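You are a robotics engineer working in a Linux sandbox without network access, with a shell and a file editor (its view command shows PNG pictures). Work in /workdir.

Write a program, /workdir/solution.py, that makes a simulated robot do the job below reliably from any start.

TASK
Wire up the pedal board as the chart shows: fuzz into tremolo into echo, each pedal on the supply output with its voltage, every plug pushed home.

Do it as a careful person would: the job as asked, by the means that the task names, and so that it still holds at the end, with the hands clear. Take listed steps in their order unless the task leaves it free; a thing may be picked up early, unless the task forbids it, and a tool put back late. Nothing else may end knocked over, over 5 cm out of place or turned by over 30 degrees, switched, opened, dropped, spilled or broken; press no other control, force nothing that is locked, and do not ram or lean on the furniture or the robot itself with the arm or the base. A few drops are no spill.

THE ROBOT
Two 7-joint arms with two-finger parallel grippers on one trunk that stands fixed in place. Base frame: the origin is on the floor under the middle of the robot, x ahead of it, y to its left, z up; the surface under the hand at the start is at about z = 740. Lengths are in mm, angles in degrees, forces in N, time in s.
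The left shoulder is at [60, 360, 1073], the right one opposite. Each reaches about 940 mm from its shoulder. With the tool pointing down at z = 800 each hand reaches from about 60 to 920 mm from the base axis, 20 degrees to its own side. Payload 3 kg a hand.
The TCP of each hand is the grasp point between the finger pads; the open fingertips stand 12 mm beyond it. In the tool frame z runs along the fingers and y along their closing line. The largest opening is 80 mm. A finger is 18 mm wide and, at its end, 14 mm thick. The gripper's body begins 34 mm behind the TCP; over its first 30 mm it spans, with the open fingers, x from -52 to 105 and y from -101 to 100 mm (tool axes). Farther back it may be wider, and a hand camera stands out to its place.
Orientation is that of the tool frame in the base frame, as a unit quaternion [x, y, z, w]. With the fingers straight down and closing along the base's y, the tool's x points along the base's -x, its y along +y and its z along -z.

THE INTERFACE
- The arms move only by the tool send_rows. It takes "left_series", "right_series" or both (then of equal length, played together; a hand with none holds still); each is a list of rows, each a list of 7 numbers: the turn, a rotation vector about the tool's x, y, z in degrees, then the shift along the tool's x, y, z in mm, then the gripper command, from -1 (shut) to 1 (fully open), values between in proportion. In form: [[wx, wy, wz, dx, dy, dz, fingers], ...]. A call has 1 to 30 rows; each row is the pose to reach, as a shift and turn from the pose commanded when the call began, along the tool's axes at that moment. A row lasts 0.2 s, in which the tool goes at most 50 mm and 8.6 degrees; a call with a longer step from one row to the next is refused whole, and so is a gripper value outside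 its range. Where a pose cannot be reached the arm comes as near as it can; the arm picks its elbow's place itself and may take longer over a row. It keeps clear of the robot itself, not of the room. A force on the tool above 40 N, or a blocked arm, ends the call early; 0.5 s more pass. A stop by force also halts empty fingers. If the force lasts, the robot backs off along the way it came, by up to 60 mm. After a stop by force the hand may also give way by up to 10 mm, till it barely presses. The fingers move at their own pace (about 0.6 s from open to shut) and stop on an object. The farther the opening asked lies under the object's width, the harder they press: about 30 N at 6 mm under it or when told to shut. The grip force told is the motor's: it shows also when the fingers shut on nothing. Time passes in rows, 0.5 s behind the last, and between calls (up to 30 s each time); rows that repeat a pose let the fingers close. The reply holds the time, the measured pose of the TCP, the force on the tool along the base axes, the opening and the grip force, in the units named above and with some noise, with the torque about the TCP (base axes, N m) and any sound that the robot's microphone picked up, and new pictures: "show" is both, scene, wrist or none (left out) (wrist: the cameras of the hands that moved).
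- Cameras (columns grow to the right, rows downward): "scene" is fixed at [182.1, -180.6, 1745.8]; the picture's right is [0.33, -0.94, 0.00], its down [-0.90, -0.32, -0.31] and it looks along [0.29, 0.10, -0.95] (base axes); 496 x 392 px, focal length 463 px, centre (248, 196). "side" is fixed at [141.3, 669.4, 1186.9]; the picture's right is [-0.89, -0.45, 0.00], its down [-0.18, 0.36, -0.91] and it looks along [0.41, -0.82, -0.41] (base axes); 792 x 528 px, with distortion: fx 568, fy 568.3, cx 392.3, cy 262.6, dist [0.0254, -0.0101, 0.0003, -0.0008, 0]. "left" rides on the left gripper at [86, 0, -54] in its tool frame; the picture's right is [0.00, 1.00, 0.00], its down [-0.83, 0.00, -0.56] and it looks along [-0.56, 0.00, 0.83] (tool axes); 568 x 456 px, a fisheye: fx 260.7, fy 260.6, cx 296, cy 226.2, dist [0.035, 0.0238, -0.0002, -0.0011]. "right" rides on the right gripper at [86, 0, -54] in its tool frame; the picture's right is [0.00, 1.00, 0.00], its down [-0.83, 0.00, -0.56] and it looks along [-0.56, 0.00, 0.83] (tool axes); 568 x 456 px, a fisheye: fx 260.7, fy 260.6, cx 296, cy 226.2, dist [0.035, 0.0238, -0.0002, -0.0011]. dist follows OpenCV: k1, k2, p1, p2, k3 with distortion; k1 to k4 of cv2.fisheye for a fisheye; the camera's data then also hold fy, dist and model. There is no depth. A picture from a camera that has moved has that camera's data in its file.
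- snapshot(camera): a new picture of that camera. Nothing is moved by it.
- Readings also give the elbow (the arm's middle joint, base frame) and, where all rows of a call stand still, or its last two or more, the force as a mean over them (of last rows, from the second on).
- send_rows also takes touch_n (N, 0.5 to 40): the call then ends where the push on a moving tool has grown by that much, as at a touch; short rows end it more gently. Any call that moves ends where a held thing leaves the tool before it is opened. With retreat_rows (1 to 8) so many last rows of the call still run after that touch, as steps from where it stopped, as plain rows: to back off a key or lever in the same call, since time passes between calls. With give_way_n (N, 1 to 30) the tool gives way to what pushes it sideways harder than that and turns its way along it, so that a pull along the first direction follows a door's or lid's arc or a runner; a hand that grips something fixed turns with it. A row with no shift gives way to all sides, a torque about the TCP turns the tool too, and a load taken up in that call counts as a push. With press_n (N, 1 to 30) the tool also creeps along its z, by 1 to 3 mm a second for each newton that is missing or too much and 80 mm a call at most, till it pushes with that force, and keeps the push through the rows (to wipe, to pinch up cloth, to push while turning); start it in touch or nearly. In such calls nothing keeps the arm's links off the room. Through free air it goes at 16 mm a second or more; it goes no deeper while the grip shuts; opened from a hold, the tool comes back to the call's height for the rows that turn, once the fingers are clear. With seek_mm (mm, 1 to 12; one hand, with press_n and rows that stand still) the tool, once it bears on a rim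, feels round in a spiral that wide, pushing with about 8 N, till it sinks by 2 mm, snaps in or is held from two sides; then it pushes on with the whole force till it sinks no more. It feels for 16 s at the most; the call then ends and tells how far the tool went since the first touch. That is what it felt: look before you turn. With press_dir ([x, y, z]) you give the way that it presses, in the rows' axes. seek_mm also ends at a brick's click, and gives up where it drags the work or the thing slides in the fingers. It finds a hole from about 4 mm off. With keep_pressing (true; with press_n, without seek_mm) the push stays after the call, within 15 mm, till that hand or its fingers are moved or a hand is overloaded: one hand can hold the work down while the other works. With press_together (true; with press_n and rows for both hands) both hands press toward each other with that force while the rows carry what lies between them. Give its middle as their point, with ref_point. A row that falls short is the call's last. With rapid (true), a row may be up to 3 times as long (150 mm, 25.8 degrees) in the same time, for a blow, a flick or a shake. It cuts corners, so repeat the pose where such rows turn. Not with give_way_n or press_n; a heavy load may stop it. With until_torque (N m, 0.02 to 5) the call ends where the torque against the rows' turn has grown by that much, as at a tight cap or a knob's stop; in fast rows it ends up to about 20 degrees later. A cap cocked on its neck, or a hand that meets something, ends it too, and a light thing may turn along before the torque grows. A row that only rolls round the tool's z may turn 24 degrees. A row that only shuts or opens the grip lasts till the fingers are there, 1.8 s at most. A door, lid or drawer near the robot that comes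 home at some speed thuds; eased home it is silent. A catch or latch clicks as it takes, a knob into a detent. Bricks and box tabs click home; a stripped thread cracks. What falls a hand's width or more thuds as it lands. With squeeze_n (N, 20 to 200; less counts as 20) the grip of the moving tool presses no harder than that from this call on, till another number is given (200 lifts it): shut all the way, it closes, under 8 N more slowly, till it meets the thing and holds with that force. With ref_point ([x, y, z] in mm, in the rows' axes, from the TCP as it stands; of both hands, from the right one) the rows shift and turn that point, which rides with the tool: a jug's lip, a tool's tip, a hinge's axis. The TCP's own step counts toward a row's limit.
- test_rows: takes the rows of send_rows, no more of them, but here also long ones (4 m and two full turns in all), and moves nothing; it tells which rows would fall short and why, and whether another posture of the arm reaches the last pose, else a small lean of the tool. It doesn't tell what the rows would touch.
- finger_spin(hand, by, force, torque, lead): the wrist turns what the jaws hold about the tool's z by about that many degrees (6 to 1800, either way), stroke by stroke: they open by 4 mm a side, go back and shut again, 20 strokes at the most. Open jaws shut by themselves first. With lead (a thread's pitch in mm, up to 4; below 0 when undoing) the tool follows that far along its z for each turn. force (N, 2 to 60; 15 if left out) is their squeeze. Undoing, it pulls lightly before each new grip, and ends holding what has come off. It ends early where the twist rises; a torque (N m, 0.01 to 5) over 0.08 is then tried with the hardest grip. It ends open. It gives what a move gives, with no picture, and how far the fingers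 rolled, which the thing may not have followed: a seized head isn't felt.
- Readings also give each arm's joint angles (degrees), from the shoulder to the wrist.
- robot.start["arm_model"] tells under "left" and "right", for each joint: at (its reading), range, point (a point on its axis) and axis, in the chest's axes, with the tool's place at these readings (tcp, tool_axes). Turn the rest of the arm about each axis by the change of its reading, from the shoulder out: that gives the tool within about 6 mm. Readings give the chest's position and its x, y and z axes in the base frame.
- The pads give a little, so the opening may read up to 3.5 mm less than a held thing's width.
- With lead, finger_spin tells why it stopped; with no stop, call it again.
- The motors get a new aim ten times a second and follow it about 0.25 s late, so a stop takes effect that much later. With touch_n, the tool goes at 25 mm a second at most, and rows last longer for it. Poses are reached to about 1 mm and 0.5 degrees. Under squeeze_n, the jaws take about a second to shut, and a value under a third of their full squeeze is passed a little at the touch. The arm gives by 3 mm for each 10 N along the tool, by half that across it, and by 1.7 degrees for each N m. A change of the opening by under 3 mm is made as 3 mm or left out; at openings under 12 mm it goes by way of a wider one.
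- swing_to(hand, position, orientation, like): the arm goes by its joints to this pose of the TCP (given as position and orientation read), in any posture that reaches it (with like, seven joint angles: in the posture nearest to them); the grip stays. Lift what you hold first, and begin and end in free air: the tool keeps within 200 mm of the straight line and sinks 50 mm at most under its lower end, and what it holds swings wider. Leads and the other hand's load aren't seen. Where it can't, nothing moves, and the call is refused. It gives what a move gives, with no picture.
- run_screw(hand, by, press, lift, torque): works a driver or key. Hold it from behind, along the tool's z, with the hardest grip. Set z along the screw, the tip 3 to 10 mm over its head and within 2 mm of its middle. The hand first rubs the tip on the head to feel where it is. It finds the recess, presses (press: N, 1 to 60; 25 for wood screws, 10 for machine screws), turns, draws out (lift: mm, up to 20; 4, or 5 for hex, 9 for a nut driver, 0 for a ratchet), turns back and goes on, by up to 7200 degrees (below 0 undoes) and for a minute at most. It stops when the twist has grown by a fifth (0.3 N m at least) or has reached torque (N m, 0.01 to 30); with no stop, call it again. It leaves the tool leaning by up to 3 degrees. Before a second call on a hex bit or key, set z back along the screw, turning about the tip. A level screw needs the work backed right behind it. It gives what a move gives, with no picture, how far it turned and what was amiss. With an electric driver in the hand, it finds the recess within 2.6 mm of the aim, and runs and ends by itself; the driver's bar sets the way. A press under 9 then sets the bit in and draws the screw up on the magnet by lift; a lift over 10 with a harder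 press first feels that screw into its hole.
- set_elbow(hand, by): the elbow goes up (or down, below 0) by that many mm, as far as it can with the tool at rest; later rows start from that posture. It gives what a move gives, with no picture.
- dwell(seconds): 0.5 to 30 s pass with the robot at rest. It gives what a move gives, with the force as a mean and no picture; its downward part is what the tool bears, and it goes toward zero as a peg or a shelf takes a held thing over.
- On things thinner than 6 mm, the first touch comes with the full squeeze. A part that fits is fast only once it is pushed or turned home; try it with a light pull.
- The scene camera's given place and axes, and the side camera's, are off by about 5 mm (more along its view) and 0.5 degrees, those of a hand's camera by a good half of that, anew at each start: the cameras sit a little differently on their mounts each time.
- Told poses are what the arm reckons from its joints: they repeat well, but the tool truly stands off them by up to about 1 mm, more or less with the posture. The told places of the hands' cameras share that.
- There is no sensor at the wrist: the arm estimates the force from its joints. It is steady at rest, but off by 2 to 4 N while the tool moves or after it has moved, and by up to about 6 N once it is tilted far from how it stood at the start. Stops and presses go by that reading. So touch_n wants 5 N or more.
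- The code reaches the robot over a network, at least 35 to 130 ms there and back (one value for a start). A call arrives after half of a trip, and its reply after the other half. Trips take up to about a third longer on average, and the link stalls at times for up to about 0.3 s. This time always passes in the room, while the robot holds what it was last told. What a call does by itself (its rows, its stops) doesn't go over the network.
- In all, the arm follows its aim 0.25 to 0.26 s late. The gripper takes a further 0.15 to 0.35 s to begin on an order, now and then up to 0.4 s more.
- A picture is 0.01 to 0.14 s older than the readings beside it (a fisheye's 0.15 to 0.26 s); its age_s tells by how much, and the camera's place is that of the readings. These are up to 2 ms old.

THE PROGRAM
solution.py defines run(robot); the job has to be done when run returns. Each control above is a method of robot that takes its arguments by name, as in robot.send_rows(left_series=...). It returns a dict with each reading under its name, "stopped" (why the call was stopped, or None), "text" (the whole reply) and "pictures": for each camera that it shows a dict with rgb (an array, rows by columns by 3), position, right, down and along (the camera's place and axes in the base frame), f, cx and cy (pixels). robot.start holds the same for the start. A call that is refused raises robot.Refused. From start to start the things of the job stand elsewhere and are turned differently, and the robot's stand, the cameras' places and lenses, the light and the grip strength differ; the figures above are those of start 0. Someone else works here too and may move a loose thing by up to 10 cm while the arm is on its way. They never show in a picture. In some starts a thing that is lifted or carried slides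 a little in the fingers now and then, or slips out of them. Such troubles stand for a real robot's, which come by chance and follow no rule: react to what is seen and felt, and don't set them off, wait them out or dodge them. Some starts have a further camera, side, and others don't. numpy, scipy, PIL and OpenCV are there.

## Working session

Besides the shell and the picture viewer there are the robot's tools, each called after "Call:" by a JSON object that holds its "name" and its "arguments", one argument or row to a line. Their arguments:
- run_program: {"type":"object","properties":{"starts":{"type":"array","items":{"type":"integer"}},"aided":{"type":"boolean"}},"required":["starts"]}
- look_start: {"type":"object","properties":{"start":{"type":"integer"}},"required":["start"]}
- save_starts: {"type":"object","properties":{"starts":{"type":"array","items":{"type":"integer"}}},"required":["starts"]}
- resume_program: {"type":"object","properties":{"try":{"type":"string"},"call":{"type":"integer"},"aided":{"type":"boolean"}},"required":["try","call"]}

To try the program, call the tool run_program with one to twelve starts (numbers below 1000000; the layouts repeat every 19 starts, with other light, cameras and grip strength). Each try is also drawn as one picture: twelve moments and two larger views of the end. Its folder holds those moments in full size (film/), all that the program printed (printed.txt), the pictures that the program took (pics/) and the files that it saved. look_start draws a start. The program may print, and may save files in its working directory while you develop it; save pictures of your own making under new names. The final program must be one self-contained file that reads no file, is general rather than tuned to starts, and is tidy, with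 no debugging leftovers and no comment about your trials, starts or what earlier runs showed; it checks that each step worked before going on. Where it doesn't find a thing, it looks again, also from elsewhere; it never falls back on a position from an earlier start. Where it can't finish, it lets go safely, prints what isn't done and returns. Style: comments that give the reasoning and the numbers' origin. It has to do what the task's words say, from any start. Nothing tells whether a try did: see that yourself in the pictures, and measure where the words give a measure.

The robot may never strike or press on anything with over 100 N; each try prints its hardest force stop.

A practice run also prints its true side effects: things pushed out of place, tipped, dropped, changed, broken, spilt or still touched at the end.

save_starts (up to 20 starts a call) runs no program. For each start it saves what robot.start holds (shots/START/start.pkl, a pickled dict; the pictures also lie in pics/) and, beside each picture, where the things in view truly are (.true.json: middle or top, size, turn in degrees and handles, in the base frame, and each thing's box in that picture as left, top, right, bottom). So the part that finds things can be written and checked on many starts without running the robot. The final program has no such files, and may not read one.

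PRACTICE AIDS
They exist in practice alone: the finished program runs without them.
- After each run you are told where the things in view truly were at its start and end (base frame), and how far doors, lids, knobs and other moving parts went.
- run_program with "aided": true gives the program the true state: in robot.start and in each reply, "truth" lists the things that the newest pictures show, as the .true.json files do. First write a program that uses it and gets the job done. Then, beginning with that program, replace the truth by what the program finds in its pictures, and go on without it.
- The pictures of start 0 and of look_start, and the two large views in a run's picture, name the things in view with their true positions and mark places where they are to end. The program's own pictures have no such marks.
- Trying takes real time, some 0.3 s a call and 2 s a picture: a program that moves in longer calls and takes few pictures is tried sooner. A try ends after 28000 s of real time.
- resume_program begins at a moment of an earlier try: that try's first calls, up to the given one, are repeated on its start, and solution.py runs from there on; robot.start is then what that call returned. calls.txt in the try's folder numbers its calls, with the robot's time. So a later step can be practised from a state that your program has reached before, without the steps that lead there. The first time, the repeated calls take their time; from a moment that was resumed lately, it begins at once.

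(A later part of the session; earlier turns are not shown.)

```bash
cd /workdir; ls; ls dev runs; cat dev/p1_base.py
```

```text
dev
pics
runs
shots
solution.py
start0
tab.py
view
dev:
ba1.pkl
ba1.py
ba_left.pkl
ba_right.pkl
cam.py
devlog.py
e1.py
e2.py
e3.py
e4.py
e5.py
e6.py
e7.py
e8.py
ik.py
lg.py
p1_base.py
p2_see.py
rect1.py
rect2.py
sheet.py
t_board.py
tab2.py
tl.py
xlib.py

runs:
002_start0
003_start0
004_start0
005_start0
006_start0
007_start0
008_start0
008_start1
009_start2
009_start3
009_start4
009_start5
009_start6
009_start7
010_start11
010_start12
010_start25
010_start8
010_start9
"""Wire up the pedal board: fuzz into tremolo into echo, each pedal on its own supply voltage."""
import itertools
from dataclasses import dataclass, field

import cv2
import numpy as np
from scipy import ndimage
from scipy.optimize import least_squares
from scipy.spatial.distance import cdist
from scipy.spatial.transform import Rotation

# ---------------------------------------------------------------------------------------------
# Dimensions, in mm and degrees, measured in rectified hand-camera pictures.
# Board coordinates: a runs from the jack faces into the board, b along them to the left, and
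# heights count from the table.
# ---------------------------------------------------------------------------------------------
UP = np.array([0.0, 0.0, 1.0])
TABLE_Z = 740.0                 # as given; the pictures and a touch of the fingers refine it

BOXES = {"supply": 165.0, "echo": 55.0, "fuzz": -55.0, "tremolo": -165.0}    # b of their middles
BOX_HUES = {"echo": 170.0, "fuzz": 24.0, "tremolo": 272.0}                   # teal, orange, purple
BOX_WIDTH, BOX_DEPTH, BOX_TOP = 94.0, 120.0, 66.0
PLATE = (-3.0, 131.0, -222.0, 222.0)    # the plate under the boxes: a from, a to, b from, b to
KNOB_FRONT, KNOB_TOP = 26.0, 80.0
JACK_HEIGHT = 40.0
# Each jack by its printed label: b of its middle and the radius of its white ring.
JACKS = {
    "supply 9 V": (197.0, 7.8), "supply 12 V": (165.0, 7.8), "supply 18 V": (133.0, 7.8),
    "echo IN": (86.0, 9.3), "echo 12 V": (55.0, 7.8), "echo OUT": (24.0, 9.3),
    "fuzz IN": (-24.0, 9.3), "fuzz 9 V": (-55.0, 7.8), "fuzz OUT": (-86.0, 9.3),
    "tremolo IN": (-134.0, 9.3), "tremolo 18 V": (-165.0, 7.8), "tremolo OUT": (-196.0, 9.3),
}
HOLE_RADIUS = 3.5

FINGERTIP = 12.5                # beyond the TCP
FINGER_HALF_WIDTH = 9.0
FINGER_THICKNESS = 14.0
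CAMERA_IN_TOOL = np.array([86.0, 0.0, -54.0])


class Trouble(Exception):
    """A step did not work out; the message says which."""


def unit(heading):
    angle = np.radians(heading)
    return np.stack([np.cos(angle), np.sin(angle), np.zeros_like(angle)], -1)


def heading_of(vector):
    return float(np.degrees(np.arctan2(vector[1], vector[0])))


def wrapped(angle):
    return (angle + 180.0) % 360.0 - 180.0


def tool_axes(heading, lean=0.0):
    """The tool's axes as columns. The hand camera is behind the fingers and looks along
    `heading`; with a `lean` the fingers point that much forward of straight down."""
    return Rotation.from_euler("yz", [180.0 - lean, heading], degrees=True).as_matrix()


# ---------------------------------------------------------------------------------------------
# Pictures
# ---------------------------------------------------------------------------------------------
class View:
    """A hand camera's picture. `mount` corrects the told camera pose: a shift along the
    camera's own axes and a turn about them."""

    RIM = 1.03      # rad off the axis; the lens's dark rim begins a little farther out

    def __init__(self, picture, mount, hand=()):
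        self.picture = picture
        self.hand = hand        # point sets of the hand's parts that are in the picture too
        self.rgb = picture["rgb"]
        told = np.array([picture["right"], picture["down"], picture["along"]], float)
        self.position = np.asarray(picture["position"], float) + mount[:3] @ told
        self.axes = Rotation.from_rotvec(mount[3:], degrees=True).as_matrix() @ told

    def pixels(self, points):
        """Columns and rows of points in the base frame, by OpenCV's fisheye model."""
        picture = self.picture
        local = (np.asarray(points, float) - self.position) @ self.axes.T
        off_axis = np.hypot(local[..., 0], local[..., 1]) + 1e-9
        angle = np.arctan2(off_axis, local[..., 2])
        scale = angle * np.polyval([*picture["dist"][::-1], 1.0], angle ** 2) / off_axis
        return np.stack([picture["cx"] + picture["f"] * scale * local[..., 0],
                         picture["cy"] + picture["fy"] * scale * local[..., 1]], -1)

    def sample(self, points, image):
        """The values of `image`, which has the picture's size, at a 2-D array of points."""
        where = self.pixels(points).astype(np.float32)
        return cv2.remap(image, where[..., 0], where[..., 1], cv2.INTER_LINEAR)

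    def open_pixels(self, solids):
        """1 where the picture shows neither the lens's rim, the hand nor one of the `solids`."""
        picture = self.picture
        mask = np.zeros(self.rgb.shape[:2], np.uint8)
        rim = picture["f"] * self.RIM * np.polyval([*picture["dist"][::-1], 1.0], self.RIM ** 2)
        cv2.circle(mask, (round(picture["cx"]), round(picture["cy"])), round(rim), 1, -1)
        for parts, margin in ((self.hand, 14), (solids, 3)):
            for points in parts:
                outline = cv2.convexHull(self.pixels(points).round().astype(np.int32))
                cv2.fillConvexPoly(mask, outline, 0)
                cv2.polylines(mask, [outline], True, 0, margin)
        return mask.astype(np.float32)

    def hues(self):
        return cv2.cvtColor(self.rgb.astype(np.float32) / 255.0, cv2.COLOR_RGB2HSV)

    def whiteness(self):
        """The weakest colour channel: high on the rings, low on all four boxes."""
        return self.rgb.min(axis=2).astype(np.float32)


# ---------------------------------------------------------------------------------------------
# The board
# ---------------------------------------------------------------------------------------------
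@dataclass
class Board:
    origin: np.ndarray      # on the table, under the middle of the row of jack faces
    heading: float          # the way that plugs go in

    def point(self, a, b, height=0.0):
        a, b, height = (np.asarray(v, float)[..., None] for v in (a, b, height))
        return self.origin + a * unit(self.heading) + b * unit(self.heading + 90.0) + height * UP

    def coordinates(self, points):
        offset = np.asarray(points, float) - self.origin
        return offset @ unit(self.heading), offset @ unit(self.heading + 90.0), offset[..., 2]

    def jack(self, name):
        return self.point(0.0, JACKS[name][0], JACK_HEIGHT)


def board_by_colour(view):
    """The board to within some 20 mm, from the teal, orange and purple boxes in their order.
    The chart has the same colours, but it stands higher, so its spacing doesn't fit."""
    cell = 5.0
    x, y = np.meshgrid(np.arange(250.0, 1100.0, cell), np.arange(-650.0, 650.0, cell), indexing="ij")
    halfway_up = np.stack([x, y, np.full_like(x, TABLE_Z + 43.0)], -1)
    hue, saturation, value = np.moveaxis(view.hues(), 2, 0)
    covers = {}
    for name, box_hue in BOX_HUES.items():
        # The table's wood has nearly the orange's hue, but half its saturation.
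        least, spread = (0.68, 12.0) if name == "fuzz" else (0.3, 25.0)
        mask = (abs(wrapped(hue - box_hue)) < spread) & (saturation > least) & (value > 0.1)
        cover = view.sample(halfway_up, mask.astype(np.float32))
        covers[name] = ndimage.uniform_filter(cover, (BOX_DEPTH / cell + 4, BOX_WIDTH / cell))
    best, board = 0.0, None
    for heading in np.arange(-45.0, 45.1, 1.5):
        score = sum(ndimage.shift(cover, -BOXES[name] * unit(heading + 90.0)[:2] / cell, order=1)
                    for name, cover in covers.items())
        cell_at = np.unravel_index(score.argmax(), score.shape)
        if score[cell_at] > best:
            middle = np.array([x[cell_at], y[cell_at], TABLE_Z])
            best, board = score[cell_at], Board(middle - BOX_DEPTH / 2 * unit(heading), heading)
    return board if best > 1.2 else None    # of 3 for three boxes that are colour all over


def board_by_rings(view, rough):
    """The board to within 2 mm: the pose near `rough` that puts most white rings where seen."""
    white = cv2.GaussianBlur(view.whiteness(), (0, 0), 0.7)
    turn = np.radians(np.arange(0, 360, 60))
    jack_b, radius = np.array(list(JACKS.values())).T[:, :, None]
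    # Per jack: six points on the ring, six just outside it and its middle.
    radii = np.concatenate([np.tile((radius + HOLE_RADIUS) / 2, 6), np.tile(radius + 3.0, 6), 0 * radius], 1)
    turn = np.r_[turn, turn, 0.0]
    shifts = np.array([[x, y, 0.0] for x in np.arange(-36, 37, 2.0) for y in np.arange(-36, 37, 2.0)])
    best, board = 0.0, rough
    for heading in rough.heading + np.arange(-8.0, 8.1, 0.75):
        pattern = Board(rough.origin, heading).point(0.0, jack_b + radii * np.cos(turn),
                                                     JACK_HEIGHT + radii * np.sin(turn))
        seen = view.sample(shifts[:, None] + pattern.reshape(-1, 3), white).reshape(len(shifts), 12, 13)
        ring = np.sort(seen[..., :6], axis=2)[..., :3].mean(2)
        contrast = ring - np.maximum(seen[..., 6:12].mean(2), seen[..., 12])
        score = np.clip(contrast, 0, None).sum(1)
        if score.max() > best:
            best, board = score.max(), Board(rough.origin + shifts[score.argmax()], heading)
    return board


def find_rings(view, board, reach):
    """The pixels of all free jacks that are seen within `reach` mm of where `board` has them."""
    per_mm, half = 3.0, 11.0
    white = view.whiteness()
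    span = np.arange(-round(half * per_mm), round(half * per_mm) + 1) / per_mm
    distance = np.hypot(span[:, None], span)
    span = np.arange(-round((half + reach) * per_mm), round((half + reach) * per_mm) + 1) / per_mm
    found = {}
    for name, (b, radius) in JACKS.items():
        face = board.point(0.0, b + span[None, :], JACK_HEIGHT + span[:, None])
        size = np.linalg.norm(view.pixels(board.point(0.0, b + np.array([1, 0]), JACK_HEIGHT + np.array([0, 1])))
                              - view.pixels(board.jack(name)), axis=1).min()
        if size < 0.55:     # px per mm: any smaller and the hole blurs away
            continue
        ring = ((distance > HOLE_RADIUS) & (distance < radius)).astype(np.float32)
        ring = cv2.GaussianBlur(ring, (0, 0), 0.8 * per_mm / size)
        match = cv2.matchTemplate(view.sample(face, white), ring, cv2.TM_CCOEFF_NORMED)
        row, column = np.unravel_index(match.argmax(), match.shape)
        if match[row, column] < 0.88 or not (0 < row < len(match) - 1 and 0 < column < len(match) - 1):
            continue
        height = (row + peak_offset(match[row - 1:row + 2, column]) - len(match) // 2) / per_mm
        along = (column + peak_offset(match[row, column - 1:column + 2]) - len(match) // 2) / per_mm
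        found[name] = view.pixels(board.point(0.0, b + along, JACK_HEIGHT + height))
    return found


def peak_offset(three):
    """Where a parabola through three values peaks, from the middle one."""
    return 0.5 * (three[0] - three[2]) / min(three[0] - 2 * three[1] + three[2], -1e-9)


def fit_board(pictures, board, mount, calibrate=False):
    """The board's pose that best explains the rings in the pictures, and with `calibrate` the
    camera's mount too. Gives both and the names of the jacks that were seen."""
    def unpack(values):
        return Board(values[:3], values[3]), (values[4:] if calibrate else mount)

    def misses(values):
        trial, trial_mount = unpack(values)
        views = [View(picture, trial_mount) for picture in pictures]
        parts = [(view.pixels([trial.jack(name) for name in seen]) - list(seen.values())).ravel()
                 for view, seen in zip(views, rings) if seen]
        if not calibrate:       # the board stays on the table, and one ring alone can't turn it
            return np.concatenate([*parts, (values[2:] - first[2:]) * [10.0, 0.1]])
        # A ring is seen to about 0.3 px; the mount is told to about 3 mm and 0.3 degrees.
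        return np.concatenate([*parts, trial_mount * np.repeat([0.1, 1.0], 3),
                               np.full(4, 0.7 * (values[2] - TABLE_Z))])

    first = values = np.r_[board.origin, board.heading, mount if calibrate else []]
    for reach in (9.0, 3.0):
        board, mount = unpack(values)
        rings = [find_rings(View(picture, mount), board, reach) for picture in pictures]
        if not any(rings):
            break
        values = least_squares(misses, values, loss="soft_l1", f_scale=0.4).x
    return *unpack(values), {name for seen in rings for name in seen}


def table_edge(views, board):
    """The table's front edge as a point and the heading that leads inward from it: the line
    before the board across which the pictures darken most, all along it."""
    best, edge = -np.inf, None
    out, along = np.meshgrid(np.arange(-480.0, -120.0), np.arange(-300.0, 301.0, 10.0), indexing="ij")
    pictures = [(view, np.log(view.rgb[..., 1] + np.float32(10.0)), view.open_pixels([])) for view in views]
    for heading in board.heading + np.arange(-20.0, 20.1, 0.5):
        trial = Board(board.origin, heading)
        points = trial.point(out, along)
        total, count = 0.0, 10.0
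        for view, green, free in pictures:
            seen = ndimage.minimum_filter1d(view.sample(points, free), 25, axis=0) > 0.99
            # Cords are darker than the wood on both sides: closing wipes them out.
            wood = ndimage.grey_closing(view.sample(points, green), (15, 1))
            rise = np.clip(ndimage.gaussian_filter1d(wood, 2.0, axis=0, order=1), -0.05, 0.05)
            total, count = total + (rise * seen).sum(1), count + seen.sum(1)
        score = total / count
        if score.max() > best:
            best, edge = score.max(), Board(trial.point(out[score.argmax(), 0], 0.0), heading)
    return edge


# ---------------------------------------------------------------------------------------------
# The arms
# ---------------------------------------------------------------------------------------------
class Arm:
    """One arm. Its poses are a TCP position, a heading and a lean (see `tool_axes`)."""

    def __init__(self, robot, readings, side):
        self.robot, self.readings, self.side = robot, readings, side
        self.sign = 1.0 if side == "left" else -1.0
        self.model = robot.start["arm_model"][side]
        self.chest = np.array(robot.start["chest position"], float)
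        self.shoulder = self.chest + self.model["point"][0]
        self.opening = 80.0         # as last asked for
        self.mount = np.zeros(6)    # see View
        self.board = None           # as this arm sees it: the two arms differ by about 1 mm

    def reading(self, name):
        return np.array(self.readings[f"{self.side}_{name}"], float)

    @property
    def position(self):
        return self.reading("position")

    @property
    def axes(self):
        return Rotation.from_quat(self.reading("orientation")).as_matrix()

    @property
    def heading(self):
        """Counted on from zero the way the wrist has turned, so it may pass 180 degrees."""
        by_wrist = heading_of(self.position - self.shoulder) + self.sign * self.reading("joint angles")[6]
        return by_wrist + wrapped(heading_of(self.axes[:, 1]) - 90.0 - by_wrist)

    @property
    def lean(self):
        fingers = self.axes[:, 2]
        return float(np.degrees(np.arctan2(fingers @ unit(self.heading), -fingers[2])))

    def wrist_heading(self, position, heading):
        """Of the headings a full turn apart, the one nearest the middle of the wrist's range."""
        middle = heading_of(position - self.shoulder) + self.sign * np.mean(self.model["range"][6])
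        return middle + wrapped(heading - middle)

    def kinematics(self, angles):
        """The TCP, the tool's axes and the Jacobian (per radian) at these joint angles."""
        model = self.model
        turns = Rotation.from_rotvec(np.array(model["axis"]) * (angles - model["at"])[:, None],
                                     degrees=True).as_matrix()
        turned, shift, points, axes = np.eye(3), self.chest, [], []
        for turn, point, axis in zip(turns, model["point"], model["axis"]):
            points.append(turned @ point + shift)
            axes.append(turned @ axis)
            turned = turned @ turn
            shift = points[-1] - turned @ point
        tcp = turned @ model["tcp"] + shift
        jacobian = np.hstack([np.cross(axes, tcp - points), axes]).T
        return tcp, turned @ np.array(model["tool_axes"]).T, jacobian

    def posture(self, position, heading, lean):
        """Joint angles for the pose with the elbow as high as the joints' ranges let it be,
        or None. The elbow keeps 45 degrees of bend, as a straight arm feels forces poorly."""
        low, high = (np.array(self.model["range"]) + [4.0, -4.0]).T
        low[3] = 45.0
        bearing = heading_of(position - self.shoulder)
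        wrist = self.sign * (self.wrist_heading(position, heading) - bearing)
        angles = np.clip([-self.sign * bearing, 25.0, 0.0, 120.0, 0.0, 35.0, wrist], low, high)
        axes, weights = tool_axes(heading, lean), np.repeat([0.003, 1.0], 3)
        for _ in range(40):
            tcp, tool, jacobian = self.kinematics(angles)
            miss = np.r_[position - tcp, Rotation.from_matrix(axes @ tool.T).as_rotvec()] * weights
            if np.linalg.norm(miss) < 0.002:
                return angles
            jacobian = jacobian * weights[:, None]
            free = np.array([1.0, 1.0, 0.3, 1.0, 1.0, 1.0, 1.0])
            for _ in range(2):      # the second time without the joints that are at their ends
                reduced = jacobian * free
                step = free * np.degrees(reduced.T @ np.linalg.solve(reduced @ reduced.T + 1e-4 * np.eye(6), miss))
                free = free * ~((angles <= low) & (step < 0) | (angles >= high) & (step > 0))
            angles = np.clip(angles + step * min(1.0, 20.0 / max(abs(step).max(), 1e-9)), low, high)
        return None

    def call(self, control, **arguments):
        reply = getattr(self.robot, control)(**arguments)
        self.readings.update(reply)
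        return reply

    def rows(self, poses, **options):
        """Play poses (position, axes), one a row."""
        position, axes = self.position, self.axes
        fingers = self.opening / 40.0 - 1.0
        series = [[*Rotation.from_matrix(axes.T @ turn).as_rotvec(degrees=True).tolist(),
                   *(axes.T @ (point - position)).tolist(), fingers] for point, turn in poses]
        return self.call("send_rows", **{f"{self.side}_series": series}, **options)

    def move(self, position=None, heading=None, lean=None, pace=40.0, rest=0, **options):
        """Go straight to a pose at `pace` mm a row, then stand for `rest` rows. A `heading`
        is taken as it is, so that it also sets which way round the wrist turns."""
        start = np.r_[self.position, self.heading, self.lean]
        goal = np.r_[start[:3] if position is None else position,
                     start[3] if heading is None else heading, start[4] if lean is None else lean]
        turn_pace = np.clip(pace / 5.0, 2.0, 7.5)
        count = int(max(1, np.ceil(np.linalg.norm((goal - start)[:3]) / pace),
                        np.ceil(np.linalg.norm((goal - start)[3:]) / turn_pace)))
        poses = [(step[:3], tool_axes(*step[3:])) for step in np.linspace(start, goal, count + 1)[1:]]
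        show = options.pop("show", None)
        while len(poses) > 22:      # a call then turns less than half a turn
            reply = self.rows(poses[:20], **options)
            if reply["stopped"]:
                return reply
            poses = poses[20:]
        return self.rows(poses + poses[-1:] * rest, **options, **({"show": show} if show else {}))

    def fingers(self, opening):
        """Open to that width, or shut for 0; the rows give the fingers their second."""
        self.opening = opening
        return self.rows([(self.position, self.axes)] * 4)

    def look(self, position=None, heading=None, lean=None, pace=40.0):
        """Go to a pose and take a picture. A picture is up to 0.26 s older than the camera
        pose told with it, hence the rest."""
        reply = self.move(position, heading, lean, pace, rest=3, show="wrist")
        if self.side not in reply["pictures"]:
            reply = self.call("snapshot", camera=self.side)
        hand = [lattice(*part, step=10.0) @ self.axes.T + self.position
                for part in hand_parts(self.reading("opening"))[:5]]
        return View(reply["pictures"][self.side], self.mount, hand)
```

```bash
cd /workdir; cat dev/p2_see.py; cat dev/devlog.py dev/lg.py dev/tl.py
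```

```text
# ---------------------------------------------------------------------------------------------
# The leads
# ---------------------------------------------------------------------------------------------
@dataclass(frozen=True)
class Kind:
    """A kind of lead. Places along a plug count forward from its shoulder, the front of the
    handle, which bears on the jack once the plug is home."""
    name: str
    layer: int          # of the Scene
    radius: float       # of the handle
    handle: float       # its length
    pin: float          # its length
    cord_radius: float
    cord_lengths: tuple     # the shortest and the longest


RED, BLACK, METAL, BARE, HIDDEN = range(5)      # the layers of a Scene
PATCH = Kind("patch", RED, radius=6.5, handle=28.0, pin=30.0, cord_radius=2.5, cord_lengths=(424.0, 432.0))
POWER = Kind("power", BLACK, radius=5.0, handle=26.0, pin=9.5, cord_radius=1.5, cord_lengths=(420.0, 468.0))
PLUG_TAIL = 38.0        # from the shoulder back to where the cord begins, in both kinds


@dataclass(eq=False)
class Plug:
    kind: Kind
    shoulder: np.ndarray
    heading: float
    score: float = 1.0

    def point(self, along, across=0.0):
        along, across = (np.asarray(v, float)[..., None] for v in (along, across))
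        return self.shoulder + along * unit(self.heading) + across * unit(self.heading + 90.0)

    def distance(self, other):
        return float(np.linalg.norm((self.shoulder - other.shoulder)[:2]))


def lattice(*spans, step):
    """Points that fill a box, given by its (from, to) along each axis."""
    lines = [np.linspace(low, high, int(np.ceil(abs(high - low) / step)) + 1) for low, high in spans]
    return np.stack(np.meshgrid(*lines, indexing="ij"), -1).reshape(-1, len(spans))


def hand_parts(opening):
    """The hand as boxes in the tool frame; the first five are what its own camera sees of it."""
    half = opening / 2.0
    parts = []
    for side in (1.0, -1.0):
        parts.append(((-9.0, 9.0), (side * half, side * (half + FINGER_THICKNESS)), (-8.0, FINGERTIP)))
        parts.append(((-10.0, 10.0), (side * (half + 5.0), side * (half + 29.0)), (-35.0, -8.0)))
    return parts + [((-22.0, 22.0), (-100.0, 100.0), (-90.0, -34.0)),      # body
                    ((-52.0, -22.0), (-20.0, 20.0), (-90.0, -44.0)),       # block on its front
                    ((60.0, 112.0), (-25.0, 25.0), (-90.0, -44.0))]        # camera


def board_parts(plugged):
    """The board and the plugs in it as boxes in board coordinates."""
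    parts = [(PLATE[:2], (b, b + PLATE[3] / 2), (8.0, 20.0)) for b in np.linspace(*PLATE[2:], 5)[:4]]
    parts += [((0.0, BOX_DEPTH), (b - BOX_WIDTH / 2, b + BOX_WIDTH / 2), (20.0, BOX_TOP)) for b in BOXES.values()]
    parts += [((KNOB_FRONT, 60.0), (BOXES[name] - 40.0, BOXES[name] + 40.0), (BOX_TOP, KNOB_TOP)) for name in BOX_HUES]
    return parts + [((-PLUG_TAIL, 0.0), (JACKS[name][0] - 6.5, JACKS[name][0] + 6.5),
                     (JACK_HEIGHT - 6.5, JACK_HEIGHT + 6.5)) for name in plugged]


class Scene:
    """A map of the table top in cells of 1 mm, put together from hand-camera pictures. Its
    layers tell, from 0 to 1, how far a cell shows red lead, black lead, metal, bare wood, or
    nothing because it is hidden."""

    CORNER, SHAPE = np.array([0.0, -1000.0]), (1100, 1800)
    HEIGHT = 5.5        # above the table, where the axes of lying plugs are

    def __init__(self):
        self.layers = np.zeros((*self.SHAPE, 5), np.float32)
        self.layers[..., HIDDEN] = 1.0
        self.detail = np.zeros(self.SHAPE, np.float32)      # px per mm of the picture used

    def add(self, view, board, plugged, edge):
        """Take over the cells that this picture shows in more detail than the earlier ones."""
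        level = board.origin[2] + self.HEIGHT
        above = view.position[2] - level
        middle = (view.position[:2] - self.CORNER).astype(int)
        window = tuple(slice(max(0, at - int(2 * above)), min(size, at + int(2 * above)))
                       for at, size in zip(middle, self.SHAPE))
        x, y = np.mgrid[window] + self.CORNER[:, None, None]
        points = np.stack([x, y, np.full_like(x, level)], -1)
        distance = np.linalg.norm(points - view.position, axis=2)
        detail = view.picture["f"] * above / distance ** 2
        solids = [board.point(*lattice(*part, step=30.0).T) for part in board_parts(plugged)]
        visible = (view.sample(points, view.open_pixels(solids)) > 0.99) & (detail > 0.4)
        visible &= edge.coordinates(points)[0] > 2.0
        if visible.sum() < 1000:
            return
        layers = classify(view.sample(points, view.rgb.astype(np.float32)) + 1.0, visible, detail)
        # A cell beside something that hides others yields to a picture with a clear view.
        margin = cv2.distanceTransform(visible.astype(np.uint8), cv2.DIST_L2, 3)
        detail = visible * detail * np.clip(0.3 + margin / 30.0, 0.0, 1.0)
        better = detail > self.detail[window]
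        self.layers[window][better] = layers[better]
        self.detail[window][better] = detail[better]

    def at(self, points):
        """All layers at the points, along a new last axis."""
        cells = np.clip(np.asarray(points)[..., :2] - self.CORNER, 0.0, np.array(self.SHAPE) - 1.001)
        row, column = np.moveaxis(cells.astype(int), -1, 0)
        down, right = np.moveaxis(cells % 1.0, -1, 0)[..., None].astype(np.float32)
        return sum(self.layers[row + i, column + j] * abs(1 - i - down) * abs(1 - j - right)
                   for i in (0, 1) for j in (0, 1))

    def plug_scores(self, kind, poses):
        """How much each pose (x, y, heading) looks like a plug: about 1 at best."""
        r, length = kind.radius, kind.handle
        regions = [((2.0 - length, -1.5), (0.0, r - 3.0)),                  # the handle's core
                   ((2.0 - length, -1.5), (r - 2.0, r - 1.0)),              # its edges
                   ((2.0 - length, -1.5), (r + 1.5, r + 3.0)),              # beside it
                   ((1.5, 5.0), (3.5, r)),                                  # before the shoulder
                   ((2.0, kind.pin - 2.0), (0.0, 1.5)),                     # the pin
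                   ((kind.pin + 2.0, kind.pin + 9.0), (0.0, 2.0)),          # beyond the tip
                   ((-PLUG_TAIL - 4.0, -length), (0.0, 1.0)),               # strain relief and cord
                   ((-PLUG_TAIL - 2.0, -length - 5.0), (r - 0.5, r + 1.0))]     # beside those
        turn = np.radians(poses[:, 2:])
        means = []
        for region in regions:
            along, across = lattice(*region, step=2.0).T
            along, across = np.r_[along, along], np.r_[across, -across]
            seen = self.at(np.stack([poses[:, :1] + along * np.cos(turn) - across * np.sin(turn),
                                     poses[:, 1:2] + along * np.sin(turn) + across * np.cos(turn)], -1))
            means.append(seen.mean(1))
        core, edges, beside, before, pin, beyond, tail, beside_tail = means
        own, other = kind.layer, RED + BLACK - kind.layer
        # A cord of the other colour may lie over a plug, so that counts as half a match.
        filled = [part[:, own] + 0.5 * part[:, other] * np.minimum(1.0, 1.5 * core[:, own]) for part in (core, edges)]
        return (0.5 * filled[0] + 0.9 * filled[1] + 0.25 * pin[:, METAL] + 0.25 * tail[:, own]
                - 0.35 * beside[:, own] - 0.2 * before[:, own] - 0.25 * pin[:, own] - 0.15 * beyond[:, own]
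                - 0.2 * beside_tail[:, own] - 0.3 * (1.0 - beside[:, [RED, BLACK, BARE]].sum(1)).clip(0.0) - 0.8)

    def plugs(self, kind, table, least=0.45):
        """All plugs of a kind that lie in view, the surest first."""
        thick = cv2.GaussianBlur(self.layers[..., kind.layer], (0, 0), 0.6 * kind.radius)
        cells = np.argwhere((thick > 0.68) & (thick >= ndimage.maximum_filter(thick, 3) - 0.03))
        cells = np.unique(cells // 2, axis=0) * 2.0 + 0.5 + self.CORNER
        if not len(cells):
            return []
        headings = np.arange(0.0, 360.0, 10.0)
        shoulders = cells[:, None] + kind.handle / 2 * unit(headings)[:, :2]
        poses = np.column_stack([shoulders.reshape(-1, 2), np.tile(headings, len(cells))])
        middles = np.repeat(cells, len(headings), axis=0)
        scores = self.plug_scores(kind, poses)
        found = []
        while scores.max() > least - 0.2:
            pose = poses[scores.argmax()]
            scores[np.linalg.norm(middles - middles[scores.argmax()], axis=1) < 1.5 * kind.radius] = -1.0
            for size in (1.0, 1.0, 0.5, 0.5, 0.25):
                # Shifts of the handle's middle and turns about it.
                trials = size * lattice((-1.0, 1.0), (-1.0, 1.0), (-1.0, 1.0), step=1.0) * [1.0, 1.0, 3.0] + pose
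                trials[:, :2] += kind.handle / 2 * (unit(trials[:, 2]) - unit(pose[2]))[:, :2]
                tried = self.plug_scores(kind, trials)
                pose = trials[tried.argmax()]
            plug = Plug(kind, np.r_[pose[:2], table + kind.radius], wrapped(pose[2]), float(tried.max()))
            if plug.score > least:
                found.append(plug)
        found.sort(key=lambda plug: -plug.score)
        apart = []
        for plug in found:
            body = plug.point(np.linspace(4.0 - kind.handle, -4.0, 5))
            if all(cdist(body, other.point(np.linspace(-kind.handle, 0.0, 14))).min() > 1.2 * kind.radius
                   for other in apart):
                apart.append(plug)
        return apart

    def follow(self, plug, ends):
        """Follow a plug's cord in steps of 4 mm, along all ways that it may take at crossings and
        through hidden places. A cord's bend changes only slowly, so a turn onto another cord is
        costly. Gives for each plug in `ends` the cost of the best way to it of a cord's length."""
        kind, step, keep = plug.kind, 4.0, 2500
        changes = np.array([-6.0, -2.5, -1.0, 0.0, 1.0, 2.5, 6.0])      # of the bend, in degrees a step
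        points, headings = plug.point([-PLUG_TAIL])[:, :2], np.array([plug.heading + 180.0])
        bends, costs, best = np.zeros(1), np.zeros(1), np.full(len(ends), np.inf)
        for length in np.arange(step, kind.cord_lengths[1] + 40.0, step):
            parents, change = np.repeat(np.arange(len(costs)), len(changes)), np.tile(changes, len(costs))
            bends = np.clip(bends[parents] + change, -25.0, 25.0)
            headings = headings[parents] + bends
            points = points[parents] + step * unit(headings)[:, :2]
            seen = self.at(points)
            covered = seen[:, [RED + BLACK - kind.layer, METAL, HIDDEN]].max(1)
            costs = (costs[parents] + (change / 4.0) ** 2 + (bends / 25.0) ** 2
                     + 2.0 * (1.0 - np.maximum(np.minimum(1.3 * seen[:, kind.layer], 1.0), 0.85 * covered)))
            # Only the cheapest way to each place, heading and bend goes on. Hidden ground gets
            # coarser bins, or the many ways through it would crowd out the rest.
            coarse = np.where(seen[:, HIDDEN:] > 0.5, 3.0, 1.0)
            bins = np.floor(np.column_stack([points / 2.0, headings % 360.0 / 5.0, bends / 3.0]) / coarse) * coarse
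            order = costs.argsort()
            order = order[np.sort(np.unique(bins[order] @ [1e8, 1e4, 1e2, 1.0], return_index=True)[1])][:keep]
            points, headings, bends, costs = points[order], headings[order], bends[order], costs[order]
            wrong_length = ((length - np.clip(length, *kind.cord_lengths)) / 8.0) ** 2
            for index, end in enumerate(ends):
                miss = np.linalg.norm(points - end.point(-PLUG_TAIL)[:2], axis=1)
                arrival = np.maximum(miss - 2.5, 0.0) + (wrapped(headings - end.heading) / 15.0) ** 2
                best[index] = min(best[index], (costs + arrival).min() + wrong_length)
        return best


def disc(diameter):
    return cv2.getStructuringElement(cv2.MORPH_ELLIPSE, (diameter, diameter))


def classify(rgb, visible, detail):
    """The layers of a Scene from a rectified picture. Colours count relative to the wood around
    them, which takes out the light and the camera's colour cast."""
    brightness = rgb.sum(2)
    near = visible & (detail > 0.5 * detail[visible].max())
    low, high = np.percentile(brightness[near], [55.0, 90.0])       # the table is lighter than the floor
    typical = np.median(rgb[near & (brightness >= low) & (brightness <= high)], axis=0)
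    smooth = cv2.GaussianBlur(rgb, (0, 0), 1.0)
    no_cord = smooth[..., 1] > 0.88 * cv2.morphologyEx(smooth[..., 1], cv2.MORPH_CLOSE, disc(11))
    wood = typical
    for span in (41, 13):       # first the light's slow changes, then the shadows
        red, green, blue = np.moveaxis(smooth / wood, 2, 0)
        woody = (visible & no_cord & (green > 0.45) & (abs(red / green - 1.02) < 0.12)
                 & (abs(blue / green - 0.95) < 0.17)).astype(np.float32)
        weight, total = (cv2.blur(cv2.blur(image, (span, span)), (span, span))
                         for image in (woody, rgb * woody[..., None]))
        wood = (total + 0.03 * wood) / (weight[..., None] + 0.03)
    red, green, blue = np.moveaxis(rgb / wood, 2, 0)
    # Against the wood, red lead shows as (1.0, 0.4, 0.4), black as (0.3, 0.3, 0.4) with grey
    # highlights, a pin as (0.7, 0.8, 1.0) and a shadow as (0.8, 0.8, 0.8).
    reds = np.clip(((red - green) / np.maximum(red, 0.6) - 0.12) / 0.33, 0.0, 1.0)
    greys = np.clip(((blue - red) / np.maximum(red, 0.4) - 0.05) / 0.2, 0.0, 1.0)
    blacks = np.clip((0.72 + 0.12 * greys - red) / 0.27, 0.0, 1.0)
    layers = np.stack([reds, blacks * (1.0 - reds), greys * np.clip((red - 0.4) / 0.2, 0.0, 1.0)], -1)
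    # What stays off the wood's colour over more than 30 mm is no lead, but floor or furniture.
    foreign = (((layers.max(2) > 0.3) | (green < 0.6)) & visible).astype(np.uint8)
    foreign = cv2.morphologyEx(foreign, cv2.MORPH_OPEN, disc(31))
    table = (visible & (foreign == 0))[..., None]
    return np.concatenate([layers * table, (1.0 - layers.max(2, keepdims=True)) * table, ~visible[..., None]], 2)


# ---- development only ----
import pickle as _pickle, time as _time, builtins as _b
_pf = open('out.txt', 'w')
def dbg(*a):
    _pf.write(' '.join(str(v) for v in a) + '\n'); _pf.flush()
np.set_printoptions(precision=1, suppress=True, linewidth=200)
class Logged:
    def __init__(s, robot):
        s._r = robot; s.start = robot.start; s.Refused = robot.Refused; s.n = 0; s.k = 0; s.tag = ''; s.last = dict(robot.start); s.extra = {}
        s.f = open('log.pks', 'wb')
    def __getattr__(s, name):
        def f(**kw):
            r = getattr(s._r, name)(**kw)
            if name != 'test_rows':
                s.n += 1
                s.last.update(r)
                if r.get('pictures'):
                    _pickle.dump((s.tag, s.n, {k: v for k, v in s.last.items() if k != 'arm_model'}, dict(s.extra)), s.f); s.f.flush(); s.k += len(r['pictures'])
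                if r.get('stopped') or r.get('heard'): dbg('      call', s.n, name, 't', r['clock'], r.get('heard', ''), '|', (r.get('stopped') or '')[:130])
            return r
        return f
import pickle,glob,sys,numpy as np,cv2
def load(run):
    out=[]
    with open(f'/workdir/runs/{run}/log.pks','rb') as f:
        while True:
            try: out.append(pickle.load(f))
            except EOFError: break
    return out
def pic(e): return next(iter(e[2]['pictures'].values()))
def side(e): return next(iter(e[2]['pictures']))
def sheet(ims,cols=3,scale=1.0,name='a'):
    h=max(i.shape[0] for i in ims); w=max(i.shape[1] for i in ims)
    ims=[cv2.copyMakeBorder(i if i.ndim==3 else np.dstack([i]*3),0,h-i.shape[0],0,w-i.shape[1],cv2.BORDER_CONSTANT) for i in ims]
    while len(ims)%cols: ims.append(np.zeros_like(ims[0]))
    S=np.vstack([np.hstack(ims[i:i+cols]) for i in range(0,len(ims),cols)])
    if scale!=1: S=cv2.resize(S,None,fx=scale,fy=scale,interpolation=cv2.INTER_AREA)
    cv2.imwrite(f'/workdir/view/{name}.png',S[...,::-1])
if __name__=='__main__':
    L=load(sys.argv[1])
    if len(sys.argv)<3: print([(i,e[0],side(e)[0],e[1]) for i,e in enumerate(L)]); sys.exit()
    ims=[]
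    for i in map(int,sys.argv[2].split(',')):
        im=np.ascontiguousarray(pic(L[i])['rgb'][::-1,::-1] if side(L[i]) in('left','right') else pic(L[i])['rgb']); cv2.putText(im,f'{i} {L[i][0]}',(5,20),0,0.6,(255,255,0),2); ims.append(im)
    sheet(ims,int(sys.argv[3]) if len(sys.argv)>3 else 3,float(sys.argv[4]) if len(sys.argv)>4 else 1)
import sys,os,time; sys.path.insert(0,'/workdir/dev')
from lg import *
exec(open('/workdir/dev/p1_base.py').read()+open('/workdir/dev/p2_see.py').read())
np.set_printoptions(precision=1,suppress=True,linewidth=200)
def view_of(e):
    sd=side(e); r=e[2]; ax=Rotation.from_quat(r[sd+'_orientation']).as_matrix()
    o,h,m=e[3][sd][:3]
    hand=[lattice(*p,step=10.)@ax.T+r[sd+'_position'] for p in hand_parts(r[sd+'_opening'])[:5]]
    return View(pic(e),m,hand),Board(o*[1,1,0]+UP*740,h)
def plugged_of(e,B):
    return [n for n in JACKS for t in e[2].get('truth',[]) if 'plug' in t['name'] and np.linalg.norm(np.array(t['centre'])-B.jack(n))<22]
def render(sc,plugs=(),box=None,paths=()):
    l=sc.layers
    im=np.clip(l[...,RED,None]*[255,40,40]+l[...,METAL,None]*[60,200,255]*(1-l[...,BLACK,None])+l[...,BARE,None]*[230,220,190]+l[...,HIDDEN,None]*[90,90,130]+np.clip(1-l.sum(2),0,1)[...,None]*[60,120,60],0,255).astype(np.uint8)
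    im=np.ascontiguousarray(im)
    P=lambda p:(int(round(p[1]-sc.CORNER[1])),int(round(p[0]-sc.CORNER[0])))
    for k,path in enumerate(paths): cv2.polylines(im,[np.array([P(p) for p in path])],False,[(0,255,0),(255,255,0),(0,255,255),(255,0,255)][k%4],1)
    for p in plugs:
        cv2.line(im,P(p.point(-p.kind.handle)),P(p.point(0)),(0,255,0),1); cv2.circle(im,P(p.point(0)),3,(0,160,0),1)
    w=np.argwhere(sc.detail>0); lo,hi=w.min(0),w.max(0)
    if box is not None: lo,hi=np.array(box[0])-sc.CORNER.astype(int),np.array(box[1])-sc.CORNER.astype(int)
    return np.ascontiguousarray(im[lo[0]:hi[0],lo[1]:hi[1]][::-1,::-1])
```

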